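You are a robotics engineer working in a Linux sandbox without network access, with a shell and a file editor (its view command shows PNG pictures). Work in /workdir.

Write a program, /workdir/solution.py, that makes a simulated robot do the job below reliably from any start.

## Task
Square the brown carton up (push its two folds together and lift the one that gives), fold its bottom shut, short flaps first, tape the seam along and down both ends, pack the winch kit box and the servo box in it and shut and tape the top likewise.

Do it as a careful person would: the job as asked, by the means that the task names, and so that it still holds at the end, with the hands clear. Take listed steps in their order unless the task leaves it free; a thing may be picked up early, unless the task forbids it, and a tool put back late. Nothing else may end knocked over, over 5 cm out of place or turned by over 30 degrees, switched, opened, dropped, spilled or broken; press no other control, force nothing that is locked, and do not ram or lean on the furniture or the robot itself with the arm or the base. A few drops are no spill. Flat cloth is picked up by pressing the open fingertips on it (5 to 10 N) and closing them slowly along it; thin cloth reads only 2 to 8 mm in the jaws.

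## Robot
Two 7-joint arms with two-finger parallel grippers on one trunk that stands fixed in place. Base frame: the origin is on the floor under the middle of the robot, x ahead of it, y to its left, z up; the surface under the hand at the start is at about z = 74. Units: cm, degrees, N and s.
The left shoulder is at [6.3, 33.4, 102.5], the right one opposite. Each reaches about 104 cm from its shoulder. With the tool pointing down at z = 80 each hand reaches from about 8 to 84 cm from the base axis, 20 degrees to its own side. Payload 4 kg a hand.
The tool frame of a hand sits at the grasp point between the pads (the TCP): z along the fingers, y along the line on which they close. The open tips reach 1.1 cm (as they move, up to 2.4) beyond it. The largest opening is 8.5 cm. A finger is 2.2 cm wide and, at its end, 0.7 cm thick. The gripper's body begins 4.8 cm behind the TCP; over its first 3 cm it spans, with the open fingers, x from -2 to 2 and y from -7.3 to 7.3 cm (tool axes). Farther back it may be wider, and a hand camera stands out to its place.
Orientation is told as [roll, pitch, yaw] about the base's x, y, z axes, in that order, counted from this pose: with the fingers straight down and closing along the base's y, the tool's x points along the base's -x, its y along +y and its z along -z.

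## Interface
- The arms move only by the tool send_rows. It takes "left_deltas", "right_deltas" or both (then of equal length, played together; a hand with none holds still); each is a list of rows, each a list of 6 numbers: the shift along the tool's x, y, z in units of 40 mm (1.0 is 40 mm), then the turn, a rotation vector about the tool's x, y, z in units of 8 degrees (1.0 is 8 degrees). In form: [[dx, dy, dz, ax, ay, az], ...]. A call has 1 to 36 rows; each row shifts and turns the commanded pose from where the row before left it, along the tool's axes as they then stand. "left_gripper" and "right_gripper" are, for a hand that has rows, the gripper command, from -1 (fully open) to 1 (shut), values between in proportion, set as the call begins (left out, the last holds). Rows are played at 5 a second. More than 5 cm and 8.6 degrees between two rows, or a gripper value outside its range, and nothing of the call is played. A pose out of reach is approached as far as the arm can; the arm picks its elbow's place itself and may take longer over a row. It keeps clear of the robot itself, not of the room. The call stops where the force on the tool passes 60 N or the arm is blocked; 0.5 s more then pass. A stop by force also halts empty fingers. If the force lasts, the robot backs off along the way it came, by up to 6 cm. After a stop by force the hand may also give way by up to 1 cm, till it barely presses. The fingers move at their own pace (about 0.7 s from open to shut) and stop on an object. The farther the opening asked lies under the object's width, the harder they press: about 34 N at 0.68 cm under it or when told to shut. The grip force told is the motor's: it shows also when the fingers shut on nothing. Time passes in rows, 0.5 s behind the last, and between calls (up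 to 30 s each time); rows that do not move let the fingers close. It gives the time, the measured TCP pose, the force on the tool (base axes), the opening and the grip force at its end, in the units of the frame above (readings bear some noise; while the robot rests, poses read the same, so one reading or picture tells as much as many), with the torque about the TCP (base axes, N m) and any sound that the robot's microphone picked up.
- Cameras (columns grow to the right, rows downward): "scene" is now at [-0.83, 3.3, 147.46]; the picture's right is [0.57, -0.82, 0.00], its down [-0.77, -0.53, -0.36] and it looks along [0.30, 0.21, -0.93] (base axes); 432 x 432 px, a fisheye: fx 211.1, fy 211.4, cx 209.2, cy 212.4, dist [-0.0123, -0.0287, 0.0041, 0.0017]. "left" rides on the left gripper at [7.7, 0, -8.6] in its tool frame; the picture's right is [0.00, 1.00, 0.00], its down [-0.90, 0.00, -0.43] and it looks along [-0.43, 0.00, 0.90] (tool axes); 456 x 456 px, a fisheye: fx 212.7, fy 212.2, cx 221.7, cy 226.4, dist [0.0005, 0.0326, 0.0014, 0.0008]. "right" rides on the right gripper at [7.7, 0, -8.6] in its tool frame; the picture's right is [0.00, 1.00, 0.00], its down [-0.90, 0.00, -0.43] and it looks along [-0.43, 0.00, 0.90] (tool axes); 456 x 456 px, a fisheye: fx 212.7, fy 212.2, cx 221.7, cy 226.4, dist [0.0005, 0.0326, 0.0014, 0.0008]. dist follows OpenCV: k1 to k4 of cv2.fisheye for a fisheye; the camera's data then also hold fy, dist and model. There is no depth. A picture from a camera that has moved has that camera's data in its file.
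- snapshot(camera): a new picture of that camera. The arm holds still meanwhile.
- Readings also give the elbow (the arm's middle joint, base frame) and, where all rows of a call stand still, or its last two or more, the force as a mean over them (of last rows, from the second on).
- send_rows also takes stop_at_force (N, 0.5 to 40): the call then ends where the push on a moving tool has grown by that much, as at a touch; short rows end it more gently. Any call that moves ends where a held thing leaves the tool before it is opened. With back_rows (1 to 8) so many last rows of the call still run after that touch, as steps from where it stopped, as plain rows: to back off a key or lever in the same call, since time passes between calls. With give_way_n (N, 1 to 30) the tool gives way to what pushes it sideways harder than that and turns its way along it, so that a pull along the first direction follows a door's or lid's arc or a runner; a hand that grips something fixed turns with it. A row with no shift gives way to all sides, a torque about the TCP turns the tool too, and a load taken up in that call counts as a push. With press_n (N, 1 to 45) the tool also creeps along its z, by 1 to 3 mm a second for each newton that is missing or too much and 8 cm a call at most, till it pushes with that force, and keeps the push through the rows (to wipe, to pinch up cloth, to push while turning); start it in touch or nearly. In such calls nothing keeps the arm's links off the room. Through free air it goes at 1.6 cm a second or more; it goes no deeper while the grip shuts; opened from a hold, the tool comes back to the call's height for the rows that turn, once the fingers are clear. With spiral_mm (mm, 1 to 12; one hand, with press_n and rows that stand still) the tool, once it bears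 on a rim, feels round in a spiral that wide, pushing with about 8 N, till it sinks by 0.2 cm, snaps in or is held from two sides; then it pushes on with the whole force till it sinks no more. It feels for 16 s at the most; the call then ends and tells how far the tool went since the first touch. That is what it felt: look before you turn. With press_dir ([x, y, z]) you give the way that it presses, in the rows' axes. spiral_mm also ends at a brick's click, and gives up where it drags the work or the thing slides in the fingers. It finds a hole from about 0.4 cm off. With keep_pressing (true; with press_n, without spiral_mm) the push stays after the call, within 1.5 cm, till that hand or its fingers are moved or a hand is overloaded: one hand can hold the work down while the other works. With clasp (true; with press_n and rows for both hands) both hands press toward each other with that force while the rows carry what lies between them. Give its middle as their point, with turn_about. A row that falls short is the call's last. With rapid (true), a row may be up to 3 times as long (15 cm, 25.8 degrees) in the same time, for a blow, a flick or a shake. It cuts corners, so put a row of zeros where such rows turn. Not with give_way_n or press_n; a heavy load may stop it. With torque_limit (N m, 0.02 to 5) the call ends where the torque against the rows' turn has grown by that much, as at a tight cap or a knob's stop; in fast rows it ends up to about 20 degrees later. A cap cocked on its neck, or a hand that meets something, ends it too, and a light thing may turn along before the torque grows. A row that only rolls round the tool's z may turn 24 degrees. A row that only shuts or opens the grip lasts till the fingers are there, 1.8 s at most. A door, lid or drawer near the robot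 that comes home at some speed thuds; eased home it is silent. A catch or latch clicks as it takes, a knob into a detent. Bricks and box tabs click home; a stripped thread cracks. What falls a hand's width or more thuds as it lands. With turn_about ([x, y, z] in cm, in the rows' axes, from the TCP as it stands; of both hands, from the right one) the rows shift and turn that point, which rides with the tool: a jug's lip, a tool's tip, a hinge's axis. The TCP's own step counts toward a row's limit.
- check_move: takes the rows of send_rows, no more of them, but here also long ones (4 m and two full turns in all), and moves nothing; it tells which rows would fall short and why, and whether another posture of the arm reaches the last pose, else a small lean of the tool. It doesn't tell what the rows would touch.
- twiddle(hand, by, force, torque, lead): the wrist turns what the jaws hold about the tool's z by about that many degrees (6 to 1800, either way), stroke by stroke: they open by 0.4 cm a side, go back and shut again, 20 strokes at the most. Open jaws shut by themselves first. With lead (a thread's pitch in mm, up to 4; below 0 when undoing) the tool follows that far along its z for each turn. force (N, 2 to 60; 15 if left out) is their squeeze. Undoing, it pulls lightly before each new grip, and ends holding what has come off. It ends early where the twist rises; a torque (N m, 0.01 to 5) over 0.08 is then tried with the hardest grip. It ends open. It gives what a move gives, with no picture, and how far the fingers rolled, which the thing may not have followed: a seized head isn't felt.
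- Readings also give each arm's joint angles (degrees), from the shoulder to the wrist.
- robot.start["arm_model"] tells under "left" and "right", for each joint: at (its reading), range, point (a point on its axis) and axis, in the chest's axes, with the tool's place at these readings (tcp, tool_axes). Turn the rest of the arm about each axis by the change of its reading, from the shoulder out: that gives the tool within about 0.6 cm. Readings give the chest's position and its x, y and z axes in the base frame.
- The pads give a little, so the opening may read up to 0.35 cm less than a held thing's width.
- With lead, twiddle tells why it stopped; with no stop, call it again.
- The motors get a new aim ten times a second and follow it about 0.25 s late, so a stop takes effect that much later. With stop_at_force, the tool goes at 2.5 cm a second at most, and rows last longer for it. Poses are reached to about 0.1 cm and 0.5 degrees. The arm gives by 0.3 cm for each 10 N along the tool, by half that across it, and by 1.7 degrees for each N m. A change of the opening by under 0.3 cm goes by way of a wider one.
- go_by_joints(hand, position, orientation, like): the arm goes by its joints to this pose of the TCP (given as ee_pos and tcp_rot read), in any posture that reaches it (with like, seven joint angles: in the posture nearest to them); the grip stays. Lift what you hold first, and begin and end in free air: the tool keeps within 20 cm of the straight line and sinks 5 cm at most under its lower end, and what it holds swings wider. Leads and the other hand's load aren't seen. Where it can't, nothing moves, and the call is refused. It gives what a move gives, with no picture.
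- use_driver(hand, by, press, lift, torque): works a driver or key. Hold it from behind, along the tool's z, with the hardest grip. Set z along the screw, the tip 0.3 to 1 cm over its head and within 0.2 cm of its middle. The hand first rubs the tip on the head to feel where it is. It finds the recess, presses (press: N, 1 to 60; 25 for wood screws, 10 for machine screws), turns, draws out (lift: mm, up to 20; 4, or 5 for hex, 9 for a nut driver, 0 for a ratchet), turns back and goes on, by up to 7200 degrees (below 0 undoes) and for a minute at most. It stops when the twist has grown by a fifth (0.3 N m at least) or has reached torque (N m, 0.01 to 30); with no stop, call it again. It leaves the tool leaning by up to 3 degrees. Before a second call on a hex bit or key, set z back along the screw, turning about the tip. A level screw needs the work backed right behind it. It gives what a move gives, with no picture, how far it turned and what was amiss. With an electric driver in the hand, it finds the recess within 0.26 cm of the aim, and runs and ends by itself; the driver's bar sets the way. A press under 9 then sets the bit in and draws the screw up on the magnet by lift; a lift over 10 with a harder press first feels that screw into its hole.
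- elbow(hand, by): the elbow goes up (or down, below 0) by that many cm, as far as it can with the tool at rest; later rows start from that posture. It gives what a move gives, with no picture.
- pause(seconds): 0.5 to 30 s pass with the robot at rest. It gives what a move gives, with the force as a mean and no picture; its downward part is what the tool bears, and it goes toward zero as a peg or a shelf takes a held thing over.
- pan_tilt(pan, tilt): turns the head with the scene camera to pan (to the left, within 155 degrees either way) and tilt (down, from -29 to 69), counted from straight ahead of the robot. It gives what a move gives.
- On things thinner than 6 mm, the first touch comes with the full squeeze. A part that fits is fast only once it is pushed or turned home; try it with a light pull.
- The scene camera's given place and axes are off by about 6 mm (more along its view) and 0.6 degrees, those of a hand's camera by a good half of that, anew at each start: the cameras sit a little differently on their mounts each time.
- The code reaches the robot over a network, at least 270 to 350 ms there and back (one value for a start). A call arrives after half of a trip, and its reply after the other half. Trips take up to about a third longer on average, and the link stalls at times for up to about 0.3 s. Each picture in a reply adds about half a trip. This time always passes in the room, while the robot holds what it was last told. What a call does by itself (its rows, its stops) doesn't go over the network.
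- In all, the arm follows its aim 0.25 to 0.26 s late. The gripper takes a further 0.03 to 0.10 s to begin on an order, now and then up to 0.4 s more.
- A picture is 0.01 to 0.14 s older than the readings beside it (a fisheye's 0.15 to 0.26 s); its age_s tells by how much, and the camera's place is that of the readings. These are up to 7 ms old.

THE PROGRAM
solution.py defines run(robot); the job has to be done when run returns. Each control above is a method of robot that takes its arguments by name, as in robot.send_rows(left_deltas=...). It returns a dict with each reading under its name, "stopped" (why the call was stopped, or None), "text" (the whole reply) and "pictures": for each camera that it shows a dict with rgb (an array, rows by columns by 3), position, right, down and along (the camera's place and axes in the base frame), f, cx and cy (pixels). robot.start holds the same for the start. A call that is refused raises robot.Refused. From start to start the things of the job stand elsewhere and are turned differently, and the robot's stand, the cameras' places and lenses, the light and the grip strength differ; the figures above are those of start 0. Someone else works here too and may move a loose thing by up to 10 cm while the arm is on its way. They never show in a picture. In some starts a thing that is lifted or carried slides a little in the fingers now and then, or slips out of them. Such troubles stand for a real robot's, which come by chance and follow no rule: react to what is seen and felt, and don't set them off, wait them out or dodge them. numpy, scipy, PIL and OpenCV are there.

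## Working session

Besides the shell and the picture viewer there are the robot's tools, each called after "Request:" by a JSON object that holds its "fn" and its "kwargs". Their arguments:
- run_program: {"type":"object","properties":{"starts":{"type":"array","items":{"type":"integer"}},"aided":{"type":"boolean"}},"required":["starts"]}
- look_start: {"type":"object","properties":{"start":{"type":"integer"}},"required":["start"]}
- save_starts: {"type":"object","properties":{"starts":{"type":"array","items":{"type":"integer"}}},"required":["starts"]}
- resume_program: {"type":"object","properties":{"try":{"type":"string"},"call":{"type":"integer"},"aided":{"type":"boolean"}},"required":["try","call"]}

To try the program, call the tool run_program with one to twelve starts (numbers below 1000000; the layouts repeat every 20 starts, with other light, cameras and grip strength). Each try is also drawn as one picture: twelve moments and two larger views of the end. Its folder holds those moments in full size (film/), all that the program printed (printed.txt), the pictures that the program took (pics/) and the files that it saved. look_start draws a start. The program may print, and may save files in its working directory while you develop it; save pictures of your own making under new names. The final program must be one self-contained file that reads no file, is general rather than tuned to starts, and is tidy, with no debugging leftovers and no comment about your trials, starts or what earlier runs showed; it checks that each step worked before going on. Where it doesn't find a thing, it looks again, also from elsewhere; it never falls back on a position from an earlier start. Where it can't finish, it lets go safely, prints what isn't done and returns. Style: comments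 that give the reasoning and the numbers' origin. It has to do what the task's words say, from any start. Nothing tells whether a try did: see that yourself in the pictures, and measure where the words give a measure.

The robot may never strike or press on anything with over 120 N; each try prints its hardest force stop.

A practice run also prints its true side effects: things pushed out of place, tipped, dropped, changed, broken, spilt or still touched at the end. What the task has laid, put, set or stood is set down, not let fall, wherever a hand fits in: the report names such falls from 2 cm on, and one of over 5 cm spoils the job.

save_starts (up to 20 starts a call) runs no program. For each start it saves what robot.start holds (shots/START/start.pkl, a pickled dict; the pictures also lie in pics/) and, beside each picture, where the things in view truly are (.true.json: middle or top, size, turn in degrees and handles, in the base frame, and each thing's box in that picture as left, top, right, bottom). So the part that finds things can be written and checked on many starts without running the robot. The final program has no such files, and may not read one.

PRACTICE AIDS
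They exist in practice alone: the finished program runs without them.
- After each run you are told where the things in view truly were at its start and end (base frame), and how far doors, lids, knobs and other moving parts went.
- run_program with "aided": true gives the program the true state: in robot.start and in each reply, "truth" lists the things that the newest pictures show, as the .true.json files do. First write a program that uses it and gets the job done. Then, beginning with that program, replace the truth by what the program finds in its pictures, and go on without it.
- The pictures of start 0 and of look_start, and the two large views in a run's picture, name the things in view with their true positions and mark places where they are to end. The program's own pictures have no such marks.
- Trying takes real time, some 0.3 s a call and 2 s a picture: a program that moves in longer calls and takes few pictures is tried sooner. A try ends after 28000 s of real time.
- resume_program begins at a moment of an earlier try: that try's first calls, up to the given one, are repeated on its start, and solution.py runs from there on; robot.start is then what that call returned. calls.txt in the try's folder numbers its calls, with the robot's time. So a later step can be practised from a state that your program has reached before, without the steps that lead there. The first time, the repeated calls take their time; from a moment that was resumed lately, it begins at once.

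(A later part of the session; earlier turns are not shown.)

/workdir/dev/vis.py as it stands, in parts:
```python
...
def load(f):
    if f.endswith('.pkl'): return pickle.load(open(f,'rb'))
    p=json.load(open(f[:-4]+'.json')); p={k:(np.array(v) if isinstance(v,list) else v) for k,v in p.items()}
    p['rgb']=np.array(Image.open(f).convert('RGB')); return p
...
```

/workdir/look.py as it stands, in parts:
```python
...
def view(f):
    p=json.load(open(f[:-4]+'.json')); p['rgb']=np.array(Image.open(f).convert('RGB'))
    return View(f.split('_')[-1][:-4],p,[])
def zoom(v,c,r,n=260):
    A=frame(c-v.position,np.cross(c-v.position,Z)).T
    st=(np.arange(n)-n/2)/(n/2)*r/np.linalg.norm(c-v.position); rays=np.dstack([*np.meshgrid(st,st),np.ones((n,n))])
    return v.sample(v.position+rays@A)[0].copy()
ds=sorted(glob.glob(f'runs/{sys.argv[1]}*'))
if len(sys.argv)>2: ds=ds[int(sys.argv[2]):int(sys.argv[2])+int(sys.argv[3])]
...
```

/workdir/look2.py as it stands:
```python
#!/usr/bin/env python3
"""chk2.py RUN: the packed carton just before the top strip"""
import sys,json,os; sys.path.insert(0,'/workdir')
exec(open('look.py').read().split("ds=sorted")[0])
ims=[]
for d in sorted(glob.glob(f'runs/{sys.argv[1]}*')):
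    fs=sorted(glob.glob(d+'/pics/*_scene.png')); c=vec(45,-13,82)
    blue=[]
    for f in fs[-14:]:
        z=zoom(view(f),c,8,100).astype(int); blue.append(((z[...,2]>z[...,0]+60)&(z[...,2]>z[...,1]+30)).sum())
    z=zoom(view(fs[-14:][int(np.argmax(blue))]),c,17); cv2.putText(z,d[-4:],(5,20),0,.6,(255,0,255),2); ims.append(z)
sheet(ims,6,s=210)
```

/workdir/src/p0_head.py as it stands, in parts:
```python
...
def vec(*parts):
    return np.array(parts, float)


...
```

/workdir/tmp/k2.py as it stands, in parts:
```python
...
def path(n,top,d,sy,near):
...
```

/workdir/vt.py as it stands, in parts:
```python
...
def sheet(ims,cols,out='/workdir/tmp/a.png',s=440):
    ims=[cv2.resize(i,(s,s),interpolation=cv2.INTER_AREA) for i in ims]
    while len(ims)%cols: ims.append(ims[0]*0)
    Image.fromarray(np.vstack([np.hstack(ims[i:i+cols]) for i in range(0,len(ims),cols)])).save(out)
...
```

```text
start 1050: the program ran to its end; ended at 809 s after 361 calls; force stops 0; side effects: none; picture: runs/089_start1050/film.png
truly, at the start (base frame, cm): brown carton middle [35.5, -1.2, 74.2], turned -66.0 degrees; winch kit box middle [38.4, 20.2, 76.2], turned -20.0 degrees; brown carton inside top [31.4, -3.0, 81.8], turned -66.0 degrees; servo box middle [42.9, 33.4, 75.8], turned -145.0 degrees; carton leaflet middle [68.3, -6.7, 87.3], turned -76.0 degrees; brown carton back top flap middle [49.6, -11.4, 75.1], turned to 0.0 degrees (shut 90.0, open 0.0); brown carton back wall middle [41.5, -14.9, 75.1], turned to 178.0 degrees (shut 90.0, open 0.0); brown carton back bottom flap middle [33.3, -18.5, 75.1], turned to 0.0 degrees (shut 90.0, open 0.0); brown carton front top flap middle [43.6, 2.4, 74.2], turned to 0.0 degrees (shut 90.0, open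 0.0); teal club t-shirt middle [70.1, 33.1, 77.8]; brown carton left top flap middle [41.9, 5.4, 74.8], turned to 0.0 degrees (shut 90.0, open 0.0); brown carton left wall middle [34.1, 2.0, 74.8], turned to 2.0 degrees (shut 90.0, open 0.0); brown carton front bottom flap middle [27.3, -4.7, 74.2], turned to 0.0 degrees (shut 90.0, open 0.0); red tape gun middle [43.5, -43.2, 76.9], turned -4.0 degrees; brown carton left bottom flap middle [26.3, -1.4, 74.8], turned to 0.0 degrees (shut 90.0, open 0.0)
truly, at the end (base frame, cm): brown carton middle [39.1, -21.7, 79.2], turned -174.0 degrees; brown carton front top flap middle [38.7, -17.9, 84.3], turned to 90.3 degrees (shut 90.0, open 0.0); brown carton back top flap middle [37.6, -10.2, 84.3], turned to 90.3 degrees (shut 90.0, open 0.0); red tape gun middle [43.5, -43.4, 76.9], turned -5.0 degrees; brown carton back wall middle [37.2, -6.4, 79.2], turned to 91.5 degrees (shut 90.0, open 0.0); brown carton left top flap middle [45.5, -13.4, 83.7], turned to 93.7 degrees (shut 90.0, open 0.0); brown carton right top flap middle [30.8, -14.7, 83.8], turned to 91.0 degrees (shut 90.0, open 0.0); brown carton left wall middle [49.3, -12.9, 79.2], turned to 88.5 degrees (shut 90.0, open 0.0); brown carton right wall middle [27.0, -15.2, 79.2], turned to 88.5 degrees (shut 90.0, open 0.0); carton leaflet middle [68.3, -6.7, 87.3], turned -76.0 degrees
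truly, parts that move: brown carton back top flap turns from 90 (shut) to 0 (open) degrees: 0 at the start, -7.2 to 90.4 on the way, 90.3 at the end; brown carton back wall turns from 90 (shut) to 0 (open) degrees: 178 at the start, 45 to 178 on the way, 91.5 at the end; brown carton back bottom flap turns from 90 (shut) to 0 (open) degrees: 0 at the start, 0 to 90.6 on the way, 90.2 at the end; brown carton front top flap turns from 90 (shut) to 0 (open) degrees: 0 at the start, -7.2 to 90.4 on the way, 90.3 at the end; brown carton left top flap turns from 90 (shut) to 0 (open) degrees: 0 at the start, 0 to 171.7 on the way, 93.7 at the end; brown carton left wall turns from 90 (shut) to 0 (open) degrees: 2 at the start, 2 to 135 on the way, 88.5 at the end; brown carton front bottom flap turns from 90 (shut) to 0 (open) degrees: 0 at the start, -0.3 to 90.5 on the way, 90.1 at the end; brown carton left bottom flap turns from 90 (shut) to 0 (open) degrees: 0 at the start, 0 to 167.5 on the way, 89.8 at the end
Done: the carton is packed and taped.

start 1052: the program ran to its end; ended at 814 s after 366 calls; force stops 0; side effects: none; picture: runs/089_start1052/film.png
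truly, at the start (base frame, cm): brown carton middle [45.1, -6.7, 74.2], turned -95.0 degrees; winch kit box middle [37.9, 28.0, 76.2], turned 30.0 degrees; brown carton inside top [40.6, -6.3, 81.8], turned -95.0 degrees; servo box middle [63.9, 11.1, 75.8], turned 85.0 degrees; brown carton back top flap middle [52.7, -22.4, 75.1], turned to 0.0 degrees (shut 90.0, open 0.0); brown carton back wall middle [43.8, -21.6, 75.1], turned to 178.0 degrees (shut 90.0, open 0.0); brown carton front top flap middle [53.9, -7.4, 74.2], turned to 0.0 degrees (shut 90.0, open 0.0); teal club t-shirt middle [80.1, 28.1, 77.8]; brown carton back bottom flap middle [35.0, -20.9, 75.1], turned to 0.0 degrees (shut 90.0, open 0.0); brown carton left top flap middle [53.8, -3.9, 74.8], turned to 0.0 degrees (shut 90.0, open 0.0); brown carton left wall middle [45.4, -3.2, 74.8], turned to 2.0 degrees (shut 90.0, open 0.0); brown carton front bottom flap middle [36.2, -6.0, 74.2], turned to 0.0 degrees (shut 90.0, open 0.0); brown carton left bottom flap middle [36.9, -2.5, 74.8], turned to 0.0 degrees (shut 90.0, open 0.0); carton leaflet middle [82.1, -16.5, 87.3], turned -84.0 degrees; red tape gun middle [48.0, -48.9, 76.9], turned 14.0 degrees
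truly, at the end (base frame, cm): brown carton middle [45.9, -22.1, 79.2], turned -175.0 degrees; brown carton front top flap middle [45.6, -18.3, 84.3], turned to 90.3 degrees (shut 90.0, open 0.0); brown carton back top flap middle [44.3, -10.6, 84.3], turned to 90.3 degrees (shut 90.0, open 0.0); red tape gun middle [48.1, -48.9, 76.9], turned 15.0 degrees; brown carton back wall middle [43.9, -6.8, 79.2], turned to 92.4 degrees (shut 90.0, open 0.0); brown carton right top flap middle [37.6, -15.0, 83.9], turned to 90.4 degrees (shut 90.0, open 0.0); brown carton left top flap middle [52.3, -13.9, 83.7], turned to 93.6 degrees (shut 90.0, open 0.0); brown carton right wall middle [33.8, -15.5, 79.2], turned to 87.6 degrees (shut 90.0, open 0.0); brown carton left wall middle [56.1, -13.4, 79.2], turned to 87.6 degrees (shut 90.0, open 0.0)
truly, parts that move: brown carton back top flap turns from 90 (shut) to 0 (open) degrees: 0 at the start, -7.3 to 90.3 on the way, 90.3 at the end; brown carton back wall turns from 90 (shut) to 0 (open) degrees: 178 at the start, 45.1 to 178 on the way, 92.4 at the end; brown carton front top flap turns from 90 (shut) to 0 (open) degrees: 0 at the start, -8.1 to 90.4 on the way, 90.3 at the end; brown carton back bottom flap turns from 90 (shut) to 0 (open) degrees: 0 at the start, 0 to 90.4 on the way, 90.1 at the end; brown carton left top flap turns from 90 (shut) to 0 (open) degrees: 0 at the start, 0 to 171.5 on the way, 93.6 at the end; brown carton left wall turns from 90 (shut) to 0 (open) degrees: 2 at the start, 2 to 134.9 on the way, 87.6 at the end; brown carton front bottom flap turns from 90 (shut) to 0 (open) degrees: 0 at the start, -1.3 to 90.4 on the way, 90 at the end; brown carton left bottom flap turns from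 90 (shut) to 0 (open) degrees: 0 at the start, 0 to 170.5 on the way, 89.7 at the end
Done: the carton is packed and taped.

start 1053: the program ran to its end; ended at 945 s after 412 calls; force stops 0; side effects: none; picture: runs/089_start1053/film.png
truly, at the start (base frame, cm): winch kit box middle [52.3, 29.1, 76.2], turned 8.0 degrees; brown carton inside top [50.6, -3.8, 81.8], turned -119.0 degrees; servo box middle [53.9, 15.2, 75.8], turned 19.0 degrees; brown carton back wall middle [47.2, -19.1, 75.1], turned to 178.0 degrees (shut 90.0, open 0.0); brown carton back top flap middle [55.0, -23.4, 75.1], turned to 0.0 degrees (shut 90.0, open 0.0); brown carton back bottom flap middle [39.4, -14.7, 75.1], turned to 0.0 degrees (shut 90.0, open 0.0); brown carton front top flap middle [62.3, -10.3, 74.2], turned to 0.0 degrees (shut 90.0, open 0.0); brown carton left wall middle [56.2, -2.9, 74.8], turned to 2.0 degrees (shut 90.0, open 0.0); brown carton left top flap middle [63.6, -7.0, 74.8], turned to 0.0 degrees (shut 90.0, open 0.0); brown carton front bottom flap middle [46.7, -1.6, 74.2], turned to 0.0 degrees (shut 90.0, open 0.0); brown carton left bottom flap middle [48.8, 1.2, 74.8], turned to 0.0 degrees (shut 90.0, open 0.0); carton leaflet middle [83.4, -12.9, 87.3], turned -86.0 degrees; red tape gun middle [55.8, -45.3, 76.9], turned -5.0 degrees; teal club t-shirt middle [80.1, 28.2, 77.8]
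truly, at the end (base frame, cm): brown carton middle [46.3, -21.6, 79.2], turned -175.0 degrees; brown carton front top flap middle [46.0, -17.8, 84.3], turned to 90.3 degrees (shut 90.0, open 0.0); brown carton back top flap middle [45.0, -10.1, 84.3], turned to 90.5 degrees (shut 90.0, open 0.0); brown carton back wall middle [44.7, -6.3, 79.2], turned to 91.3 degrees (shut 90.0, open 0.0); brown carton right top flap middle [38.2, -14.5, 83.7], turned to 93.6 degrees (shut 90.0, open 0.0); red tape gun middle [56.1, -45.1, 76.9], turned -4.0 degrees; brown carton left top flap middle [52.9, -13.4, 83.7], turned to 93.6 degrees (shut 90.0, open 0.0); brown carton right wall middle [34.4, -14.9, 79.2], turned to 88.7 degrees (shut 90.0, open 0.0)
truly, parts that move: brown carton back wall turns from 90 (shut) to 0 (open) degrees: 178 at the start, 45 to 178 on the way, 91.3 at the end; brown carton back top flap turns from 90 (shut) to 0 (open) degrees: 0 at the start, -7.4 to 90.5 on the way, 90.5 at the end; brown carton back bottom flap turns from 90 (shut) to 0 (open) degrees: 0 at the start, 0 to 90.5 on the way, 90.2 at the end; brown carton front top flap turns from 90 (shut) to 0 (open) degrees: 0 at the start, -6.8 to 90.5 on the way, 90.3 at the end; brown carton left wall turns from 90 (shut) to 0 (open) degrees: 2 at the start, 2 to 135 on the way, 88.8 at the end; brown carton left top flap turns from 90 (shut) to 0 (open) degrees: 0 at the start, 0 to 169.9 on the way, 93.6 at the end; brown carton front bottom flap turns from 90 (shut) to 0 (open) degrees: 0 at the start, -0.2 to 90.4 on the way, 90 at the end; brown carton left bottom flap turns from 90 (shut) to 0 (open) degrees: 0 at the start, 0 to 168.5 on the way, 89.7 at the end
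Trouble: the load slipped out of the hand.
Done: the carton is packed and taped.

start 1054: the program ran to its end; ended at 921 s after 404 calls; force stops 0; side effects: none; picture: runs/089_start1054/film.png
truly, at the start (base frame, cm): brown carton middle [43.9, -7.2, 74.2], turned -89.0 degrees; winch kit box middle [36.8, 18.1, 76.2], turned 114.0 degrees; brown carton inside top [39.4, -7.2, 81.8], turned -89.0 degrees; servo box middle [49.4, 14.4, 75.8], turned -34.0 degrees; brown carton back wall middle [44.1, -22.2, 75.1], turned to 178.0 degrees (shut 90.0, open 0.0); brown carton back top flap middle [53.0, -22.0, 75.1], turned to 0.0 degrees (shut 90.0, open 0.0); brown carton back bottom flap middle [35.2, -22.3, 75.1], turned to 0.0 degrees (shut 90.0, open 0.0); red tape gun middle [46.9, -45.5, 76.9], turned 10.0 degrees; carton leaflet middle [70.9, -12.9, 87.3], turned -84.0 degrees; brown carton front top flap middle [52.8, -7.0, 74.2], turned to 0.0 degrees (shut 90.0, open 0.0); brown carton left wall middle [43.8, -3.7, 74.8], turned to 2.0 degrees (shut 90.0, open 0.0); brown carton left top flap middle [52.3, -3.5, 74.8], turned to 0.0 degrees (shut 90.0, open 0.0); brown carton front bottom flap middle [35.0, -7.3, 74.2], turned to 0.0 degrees (shut 90.0, open 0.0); teal club t-shirt middle [75.1, 28.1, 77.8]; brown carton left bottom flap middle [35.4, -3.8, 74.8], turned to 0.0 degrees (shut 90.0, open 0.0)
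truly, at the end (base frame, cm): brown carton middle [43.1, -21.7, 79.2], turned -175.0 degrees; brown carton front top flap middle [42.8, -17.9, 84.3], turned to 90.3 degrees (shut 90.0, open 0.0); brown carton back top flap middle [41.6, -10.3, 84.3], turned to 90.4 degrees (shut 90.0, open 0.0); red tape gun middle [47.1, -45.3, 76.9], turned 10.0 degrees; brown carton back wall middle [41.2, -6.5, 79.2], turned to 91.9 degrees (shut 90.0, open 0.0); brown carton left top flap middle [49.5, -13.5, 83.7], turned to 92.7 degrees (shut 90.0, open 0.0); brown carton right top flap middle [34.8, -14.7, 83.7], turned to 92.7 degrees (shut 90.0, open 0.0); brown carton left wall middle [53.3, -13.1, 79.2], turned to 88.1 degrees (shut 90.0, open 0.0); brown carton right wall middle [31.0, -15.2, 79.2], turned to 88.1 degrees (shut 90.0, open 0.0); carton leaflet middle [70.9, -12.9, 87.3], turned -84.0 degrees
truly, parts that move: brown carton back wall turns from 90 (shut) to 0 (open) degrees: 178 at the start, 47.1 to 178 on the way, 91.9 at the end; brown carton back top flap turns from 90 (shut) to 0 (open) degrees: 0 at the start, -7.4 to 90.4 on the way, 90.4 at the end; brown carton back bottom flap turns from 90 (shut) to 0 (open) degrees: 0 at the start, 0 to 90.4 on the way, 90.1 at the end; brown carton front top flap turns from 90 (shut) to 0 (open) degrees: 0 at the start, -7.5 to 90.4 on the way, 90.3 at the end; brown carton left wall turns from 90 (shut) to 0 (open) degrees: 2 at the start, 2 to 132.9 on the way, 88.1 at the end; brown carton left top flap turns from 90 (shut) to 0 (open) degrees: 0 at the start, 0 to 169.1 on the way, 92.7 at the end; brown carton front bottom flap turns from 90 (shut) to 0 (open) degrees: 0 at the start, 0 to 90.5 on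 the way, 90.1 at the end; brown carton left bottom flap turns from 90 (shut) to 0 (open) degrees: 0 at the start, 0 to 172 on the way, 92.3 at the end
Trouble: the load slipped out of the hand.
Done: the carton is packed and taped.

start 1055: the program ran to its end; ended at 954 s after 436 calls; force stops 0; side effects: none; picture: runs/089_start1055/film.png
truly, at the start (base frame, cm): brown carton middle [47.6, -24.5, 74.2], turned -81.0 degrees; winch kit box middle [32.4, -7.8, 76.2], turned 12.0 degrees; brown carton inside top [43.2, -25.2, 81.8], turned -81.0 degrees; servo box middle [48.7, -4.5, 75.8], turned 142.0 degrees; brown carton back wall middle [50.0, -39.3, 75.1], turned to 178.0 degrees (shut 90.0, open 0.0); brown carton back top flap middle [58.8, -37.9, 75.1], turned to 0.0 degrees (shut 90.0, open 0.0); brown carton back bottom flap middle [41.2, -40.7, 75.1], turned to 0.0 degrees (shut 90.0, open 0.0); carton leaflet middle [73.7, -33.7, 87.3], turned -87.0 degrees; red tape gun middle [45.6, -65.6, 76.9], turned 5.0 degrees; brown carton front top flap middle [56.4, -23.1, 74.2], turned to 0.0 degrees (shut 90.0, open 0.0); brown carton front bottom flap middle [38.9, -25.9, 74.2], turned to 0.0 degrees (shut 90.0, open 0.0); brown carton left wall middle [47.1, -21.0, 74.8], turned to 2.0 degrees (shut 90.0, open 0.0); brown carton left top flap middle [55.5, -19.7, 74.8], turned to 0.0 degrees (shut 90.0, open 0.0); brown carton left bottom flap middle [38.7, -22.4, 74.8], turned to 0.0 degrees (shut 90.0, open 0.0); teal club t-shirt middle [75.1, 13.2, 77.8]; teal club t-shirt middle [75.4, -75.6, 77.5]
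truly, at the end (base frame, cm): brown carton middle [42.8, -21.9, 79.2], turned -175.0 degrees; brown carton front top flap middle [42.5, -18.1, 84.3], turned to 90.3 degrees (shut 90.0, open 0.0); brown carton back top flap middle [41.4, -10.4, 84.3], turned to 90.4 degrees (shut 90.0, open 0.0); brown carton back wall middle [41.0, -6.6, 79.2], turned to 91.5 degrees (shut 90.0, open 0.0); brown carton left top flap middle [49.3, -13.6, 83.7], turned to 93.6 degrees (shut 90.0, open 0.0); brown carton right top flap middle [34.6, -14.9, 83.7], turned to 92.8 degrees (shut 90.0, open 0.0); brown carton left wall middle [53.1, -13.2, 79.2], turned to 88.5 degrees (shut 90.0, open 0.0); carton leaflet middle [73.7, -33.7, 87.3], turned -87.0 degrees; brown carton right wall middle [30.8, -15.3, 79.2], turned to 88.5 degrees (shut 90.0, open 0.0); red tape gun middle [45.7, -65.7, 76.9], turned 5.0 degrees; teal club t-shirt middle [75.1, 13.2, 77.8]
truly, parts that move: brown carton back wall turns from 90 (shut) to 0 (open) degrees: 178 at the start, 45 to 178 on the way, 91.5 at the end; brown carton back top flap turns from 90 (shut) to 0 (open) degrees: 0 at the start, -7.6 to 90.5 on the way, 90.4 at the end; brown carton back bottom flap turns from 90 (shut) to 0 (open) degrees: 0 at the start, 0 to 90.5 on the way, 90.2 at the end; brown carton front top flap turns from 90 (shut) to 0 (open) degrees: 0 at the start, -7.2 to 90.5 on the way, 90.3 at the end; brown carton front bottom flap turns from 90 (shut) to 0 (open) degrees: 0 at the start, -0.5 to 90.4 on the way, 90 at the end; brown carton left wall turns from 90 (shut) to 0 (open) degrees: 2 at the start, 2 to 135 on the way, 88.5 at the end; brown carton left top flap turns from 90 (shut) to 0 (open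) degrees: 0 at the start, 0 to 171.2 on the way, 93.6 at the end; brown carton left bottom flap turns from 90 (shut) to 0 (open) degrees: 0 at the start, 0 to 168 on the way, 89.7 at the end
Trouble: a finger met the servo box.
Done: the carton is packed and taped.
```

```bash
cd /workdir && for f in 0 4 8; do ./look.py 089 $f 4; cp tmp/a.png tmp/a089_$f.png; done; ./look2.py 089 && cp tmp/a.png tmp/a089_box.png; cmp solution.py old/solution_087.py && echo same
```

```text
runs/089_start1042 [197, 399] 261
runs/089_start1043 [211, 466] 325
runs/089_start1044 [213, 411] 270
runs/089_start1045 [258, 453] 314
runs/089_start1047 [219, 421] 273
runs/089_start1048 [196, 398] 258
runs/089_start1049 [214, 416, 506] 416
runs/089_start1050 [194, 392] 247
runs/089_start1052 [198, 399] 257
runs/089_start1053 [211, 445] 306
runs/089_start1054 [238, 436] 290
runs/089_start1055 [269, 470] 326
same
```

View /workdir/tmp/a089_0.png

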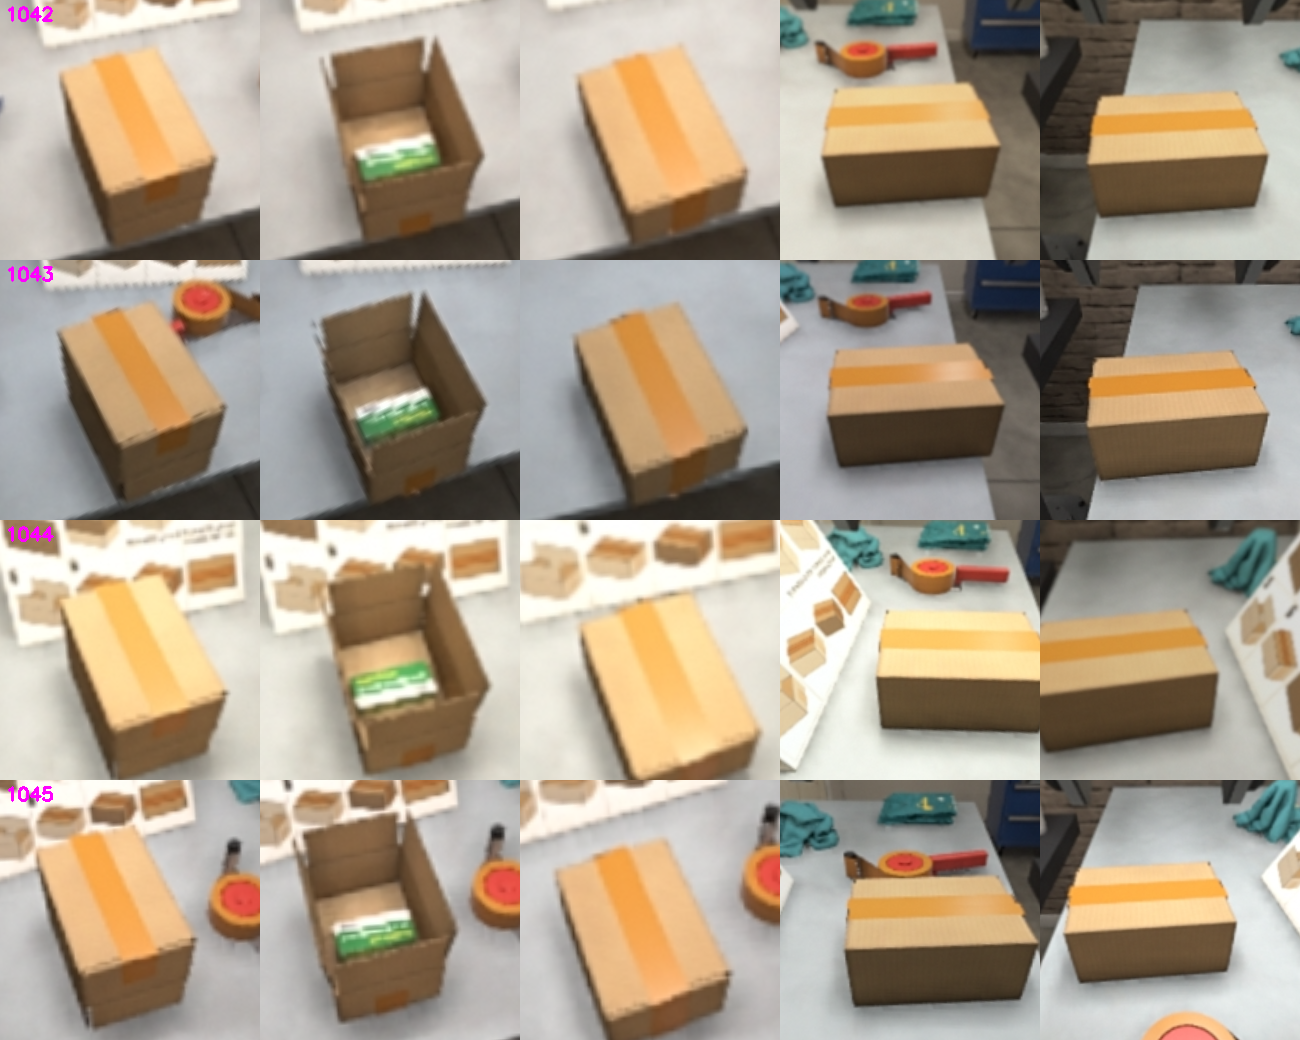

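View /workdir/tmp/a089_4.png

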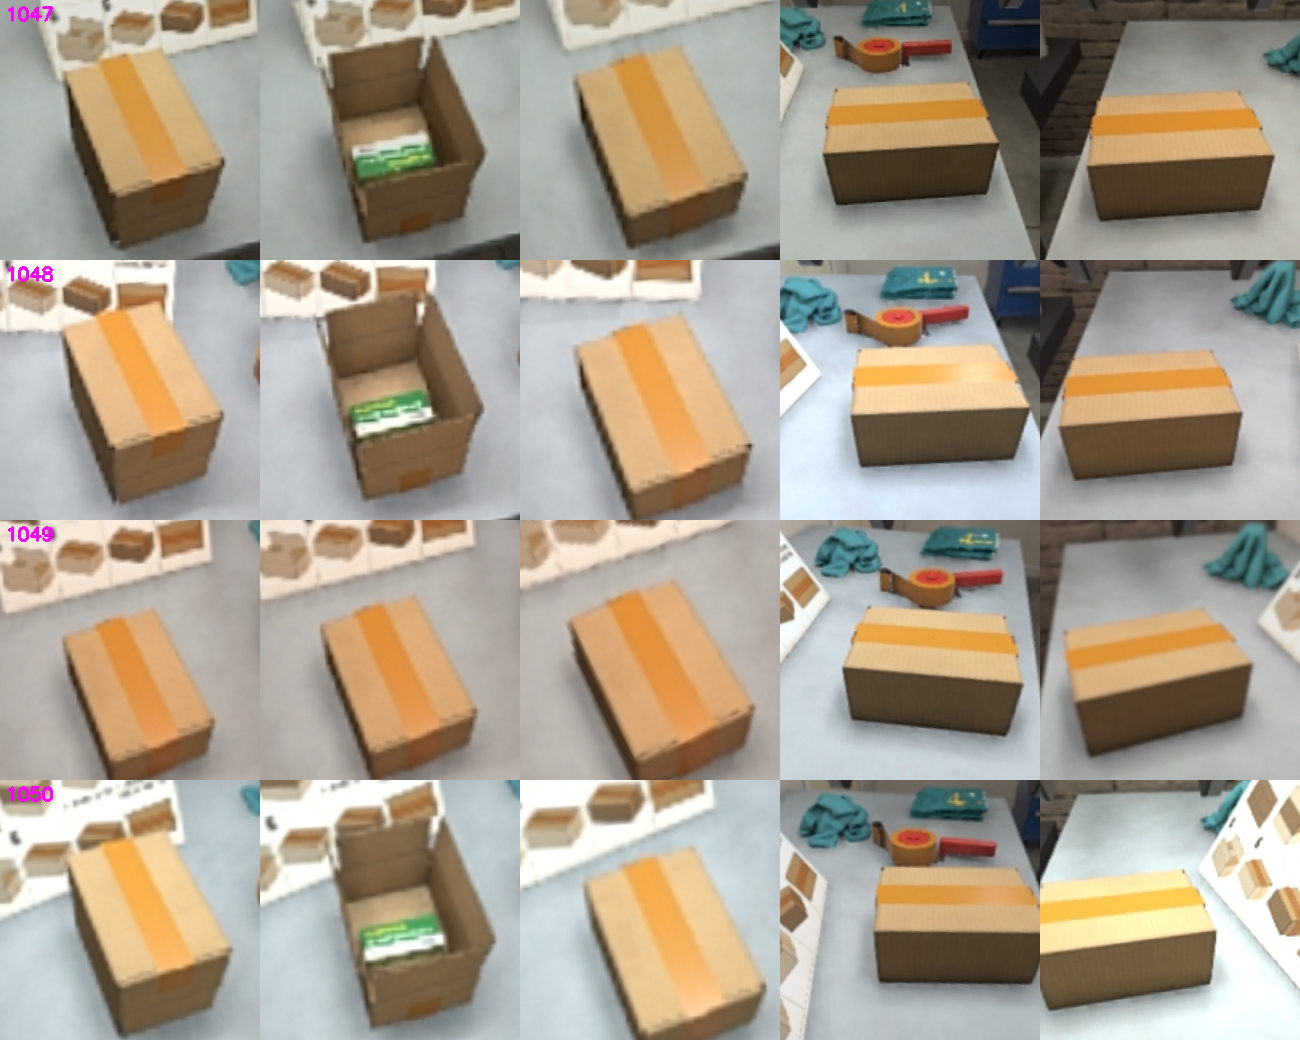

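View /workdir/tmp/a089_8.png

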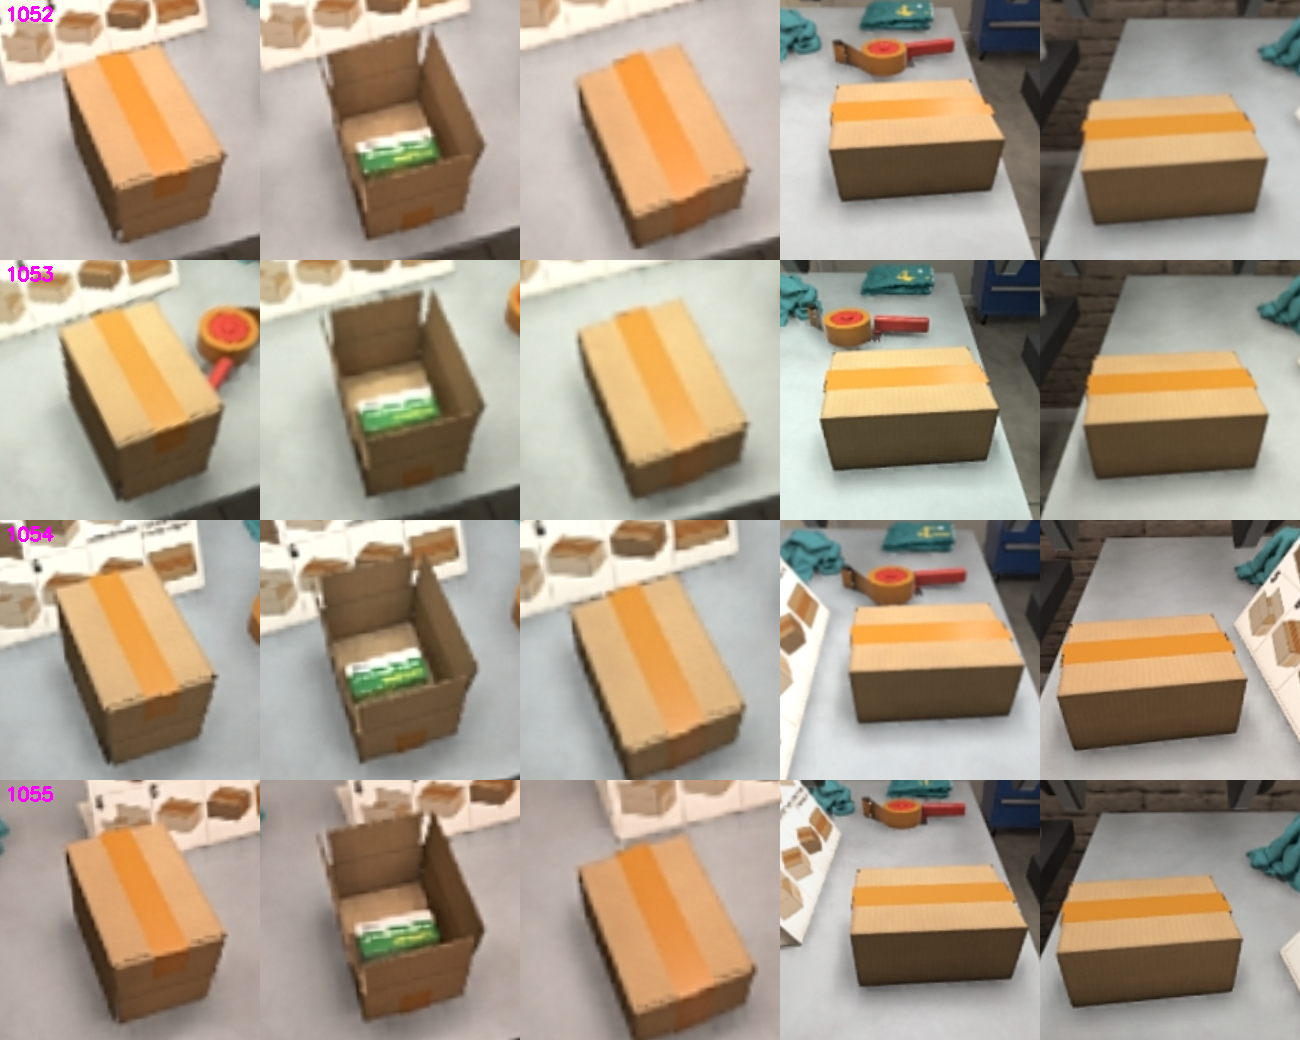

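View /workdir/tmp/a089_box.png

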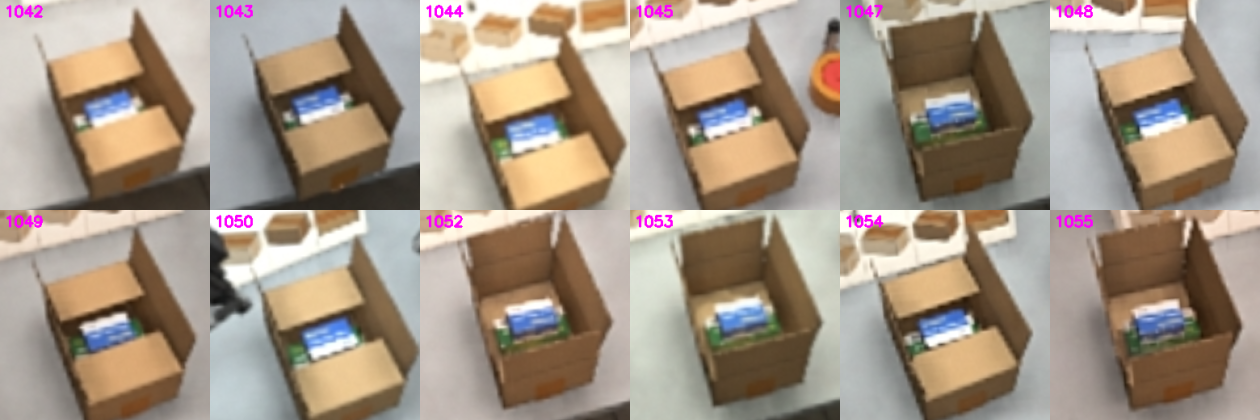

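```bash
cd /workdir && for d in runs/087_start1032 runs/087_start1033 runs/089_start1043 runs/089_start1053 runs/089_start1054; do echo $d $(grep pan_tilt $d/calls.txt | awk '{print $1"@"$2}'); done; python3 - <<'E'
import sys; sys.argv=['x','089']
exec(open('look.py').read().split("ds=sorted")[0])
ims=[zoom(view('runs/089_start1049/pics/214_scene.png'),vec(42,-13,87),19,300)]
cv2.putText(ims[0],'1049 bottom',(5,20),0,.6,(255,0,255),2)
for d in ['087_start1032','087_start1033','089_start1043','089_start1053','089_start1054']:
    fs=sorted(glob.glob(f'runs/{d}/pics/*_scene.png'))[1:]
    ys=[json.load(open(f[:-4]+'.json'))['along'][1] for f in fs]
    for i in range(1,len(fs)):
        if ys[i]>0 and ys[i-1]<0:
            z=zoom(view(fs[i]),vec(48,-15,76),48,300); cv2.putText(z,d[-4:]+' '+os.path.basename(fs[i])[:3],(5,20),0,.6,(255,0,255),2); ims.append(z)
sheet(ims,4,s=300)
E
```

```text
runs/087_start1032 1@1.7 119@277.2 238@577.1
runs/087_start1033 1@1.5 249@541.0 293@619.4
runs/089_start1043 1@1.6 179@407.4 228@534.9 281@649.8 322@732.7
runs/089_start1053 1@1.5 179@415.7 228@535.0
runs/089_start1054 1@1.5 22@54.9 100@236.0
```

View /workdir/tmp/a.png

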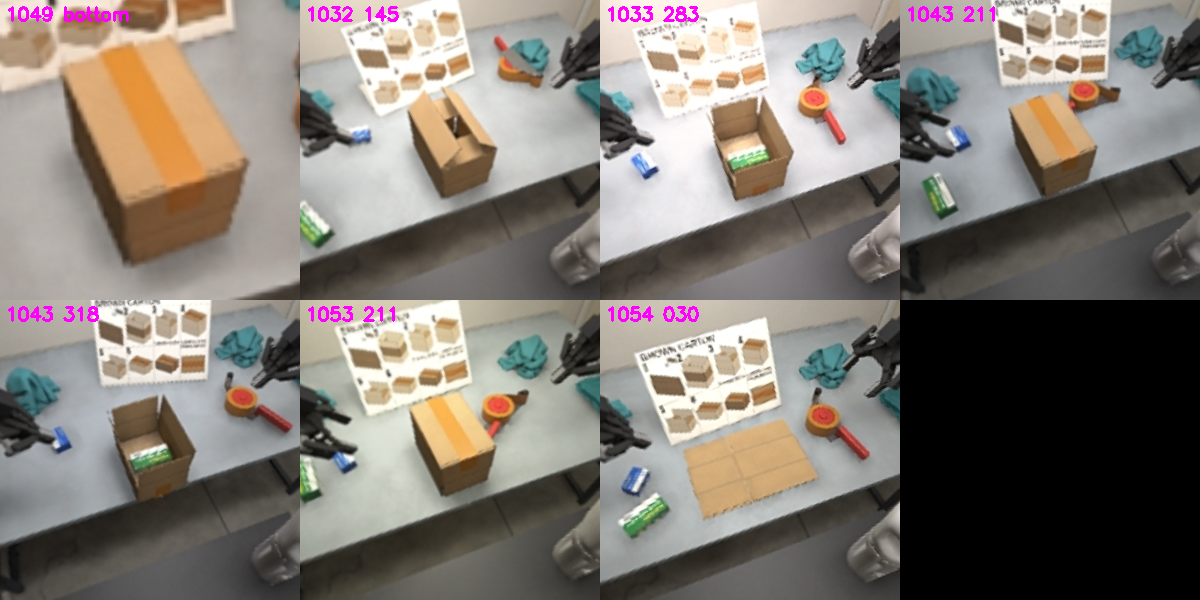

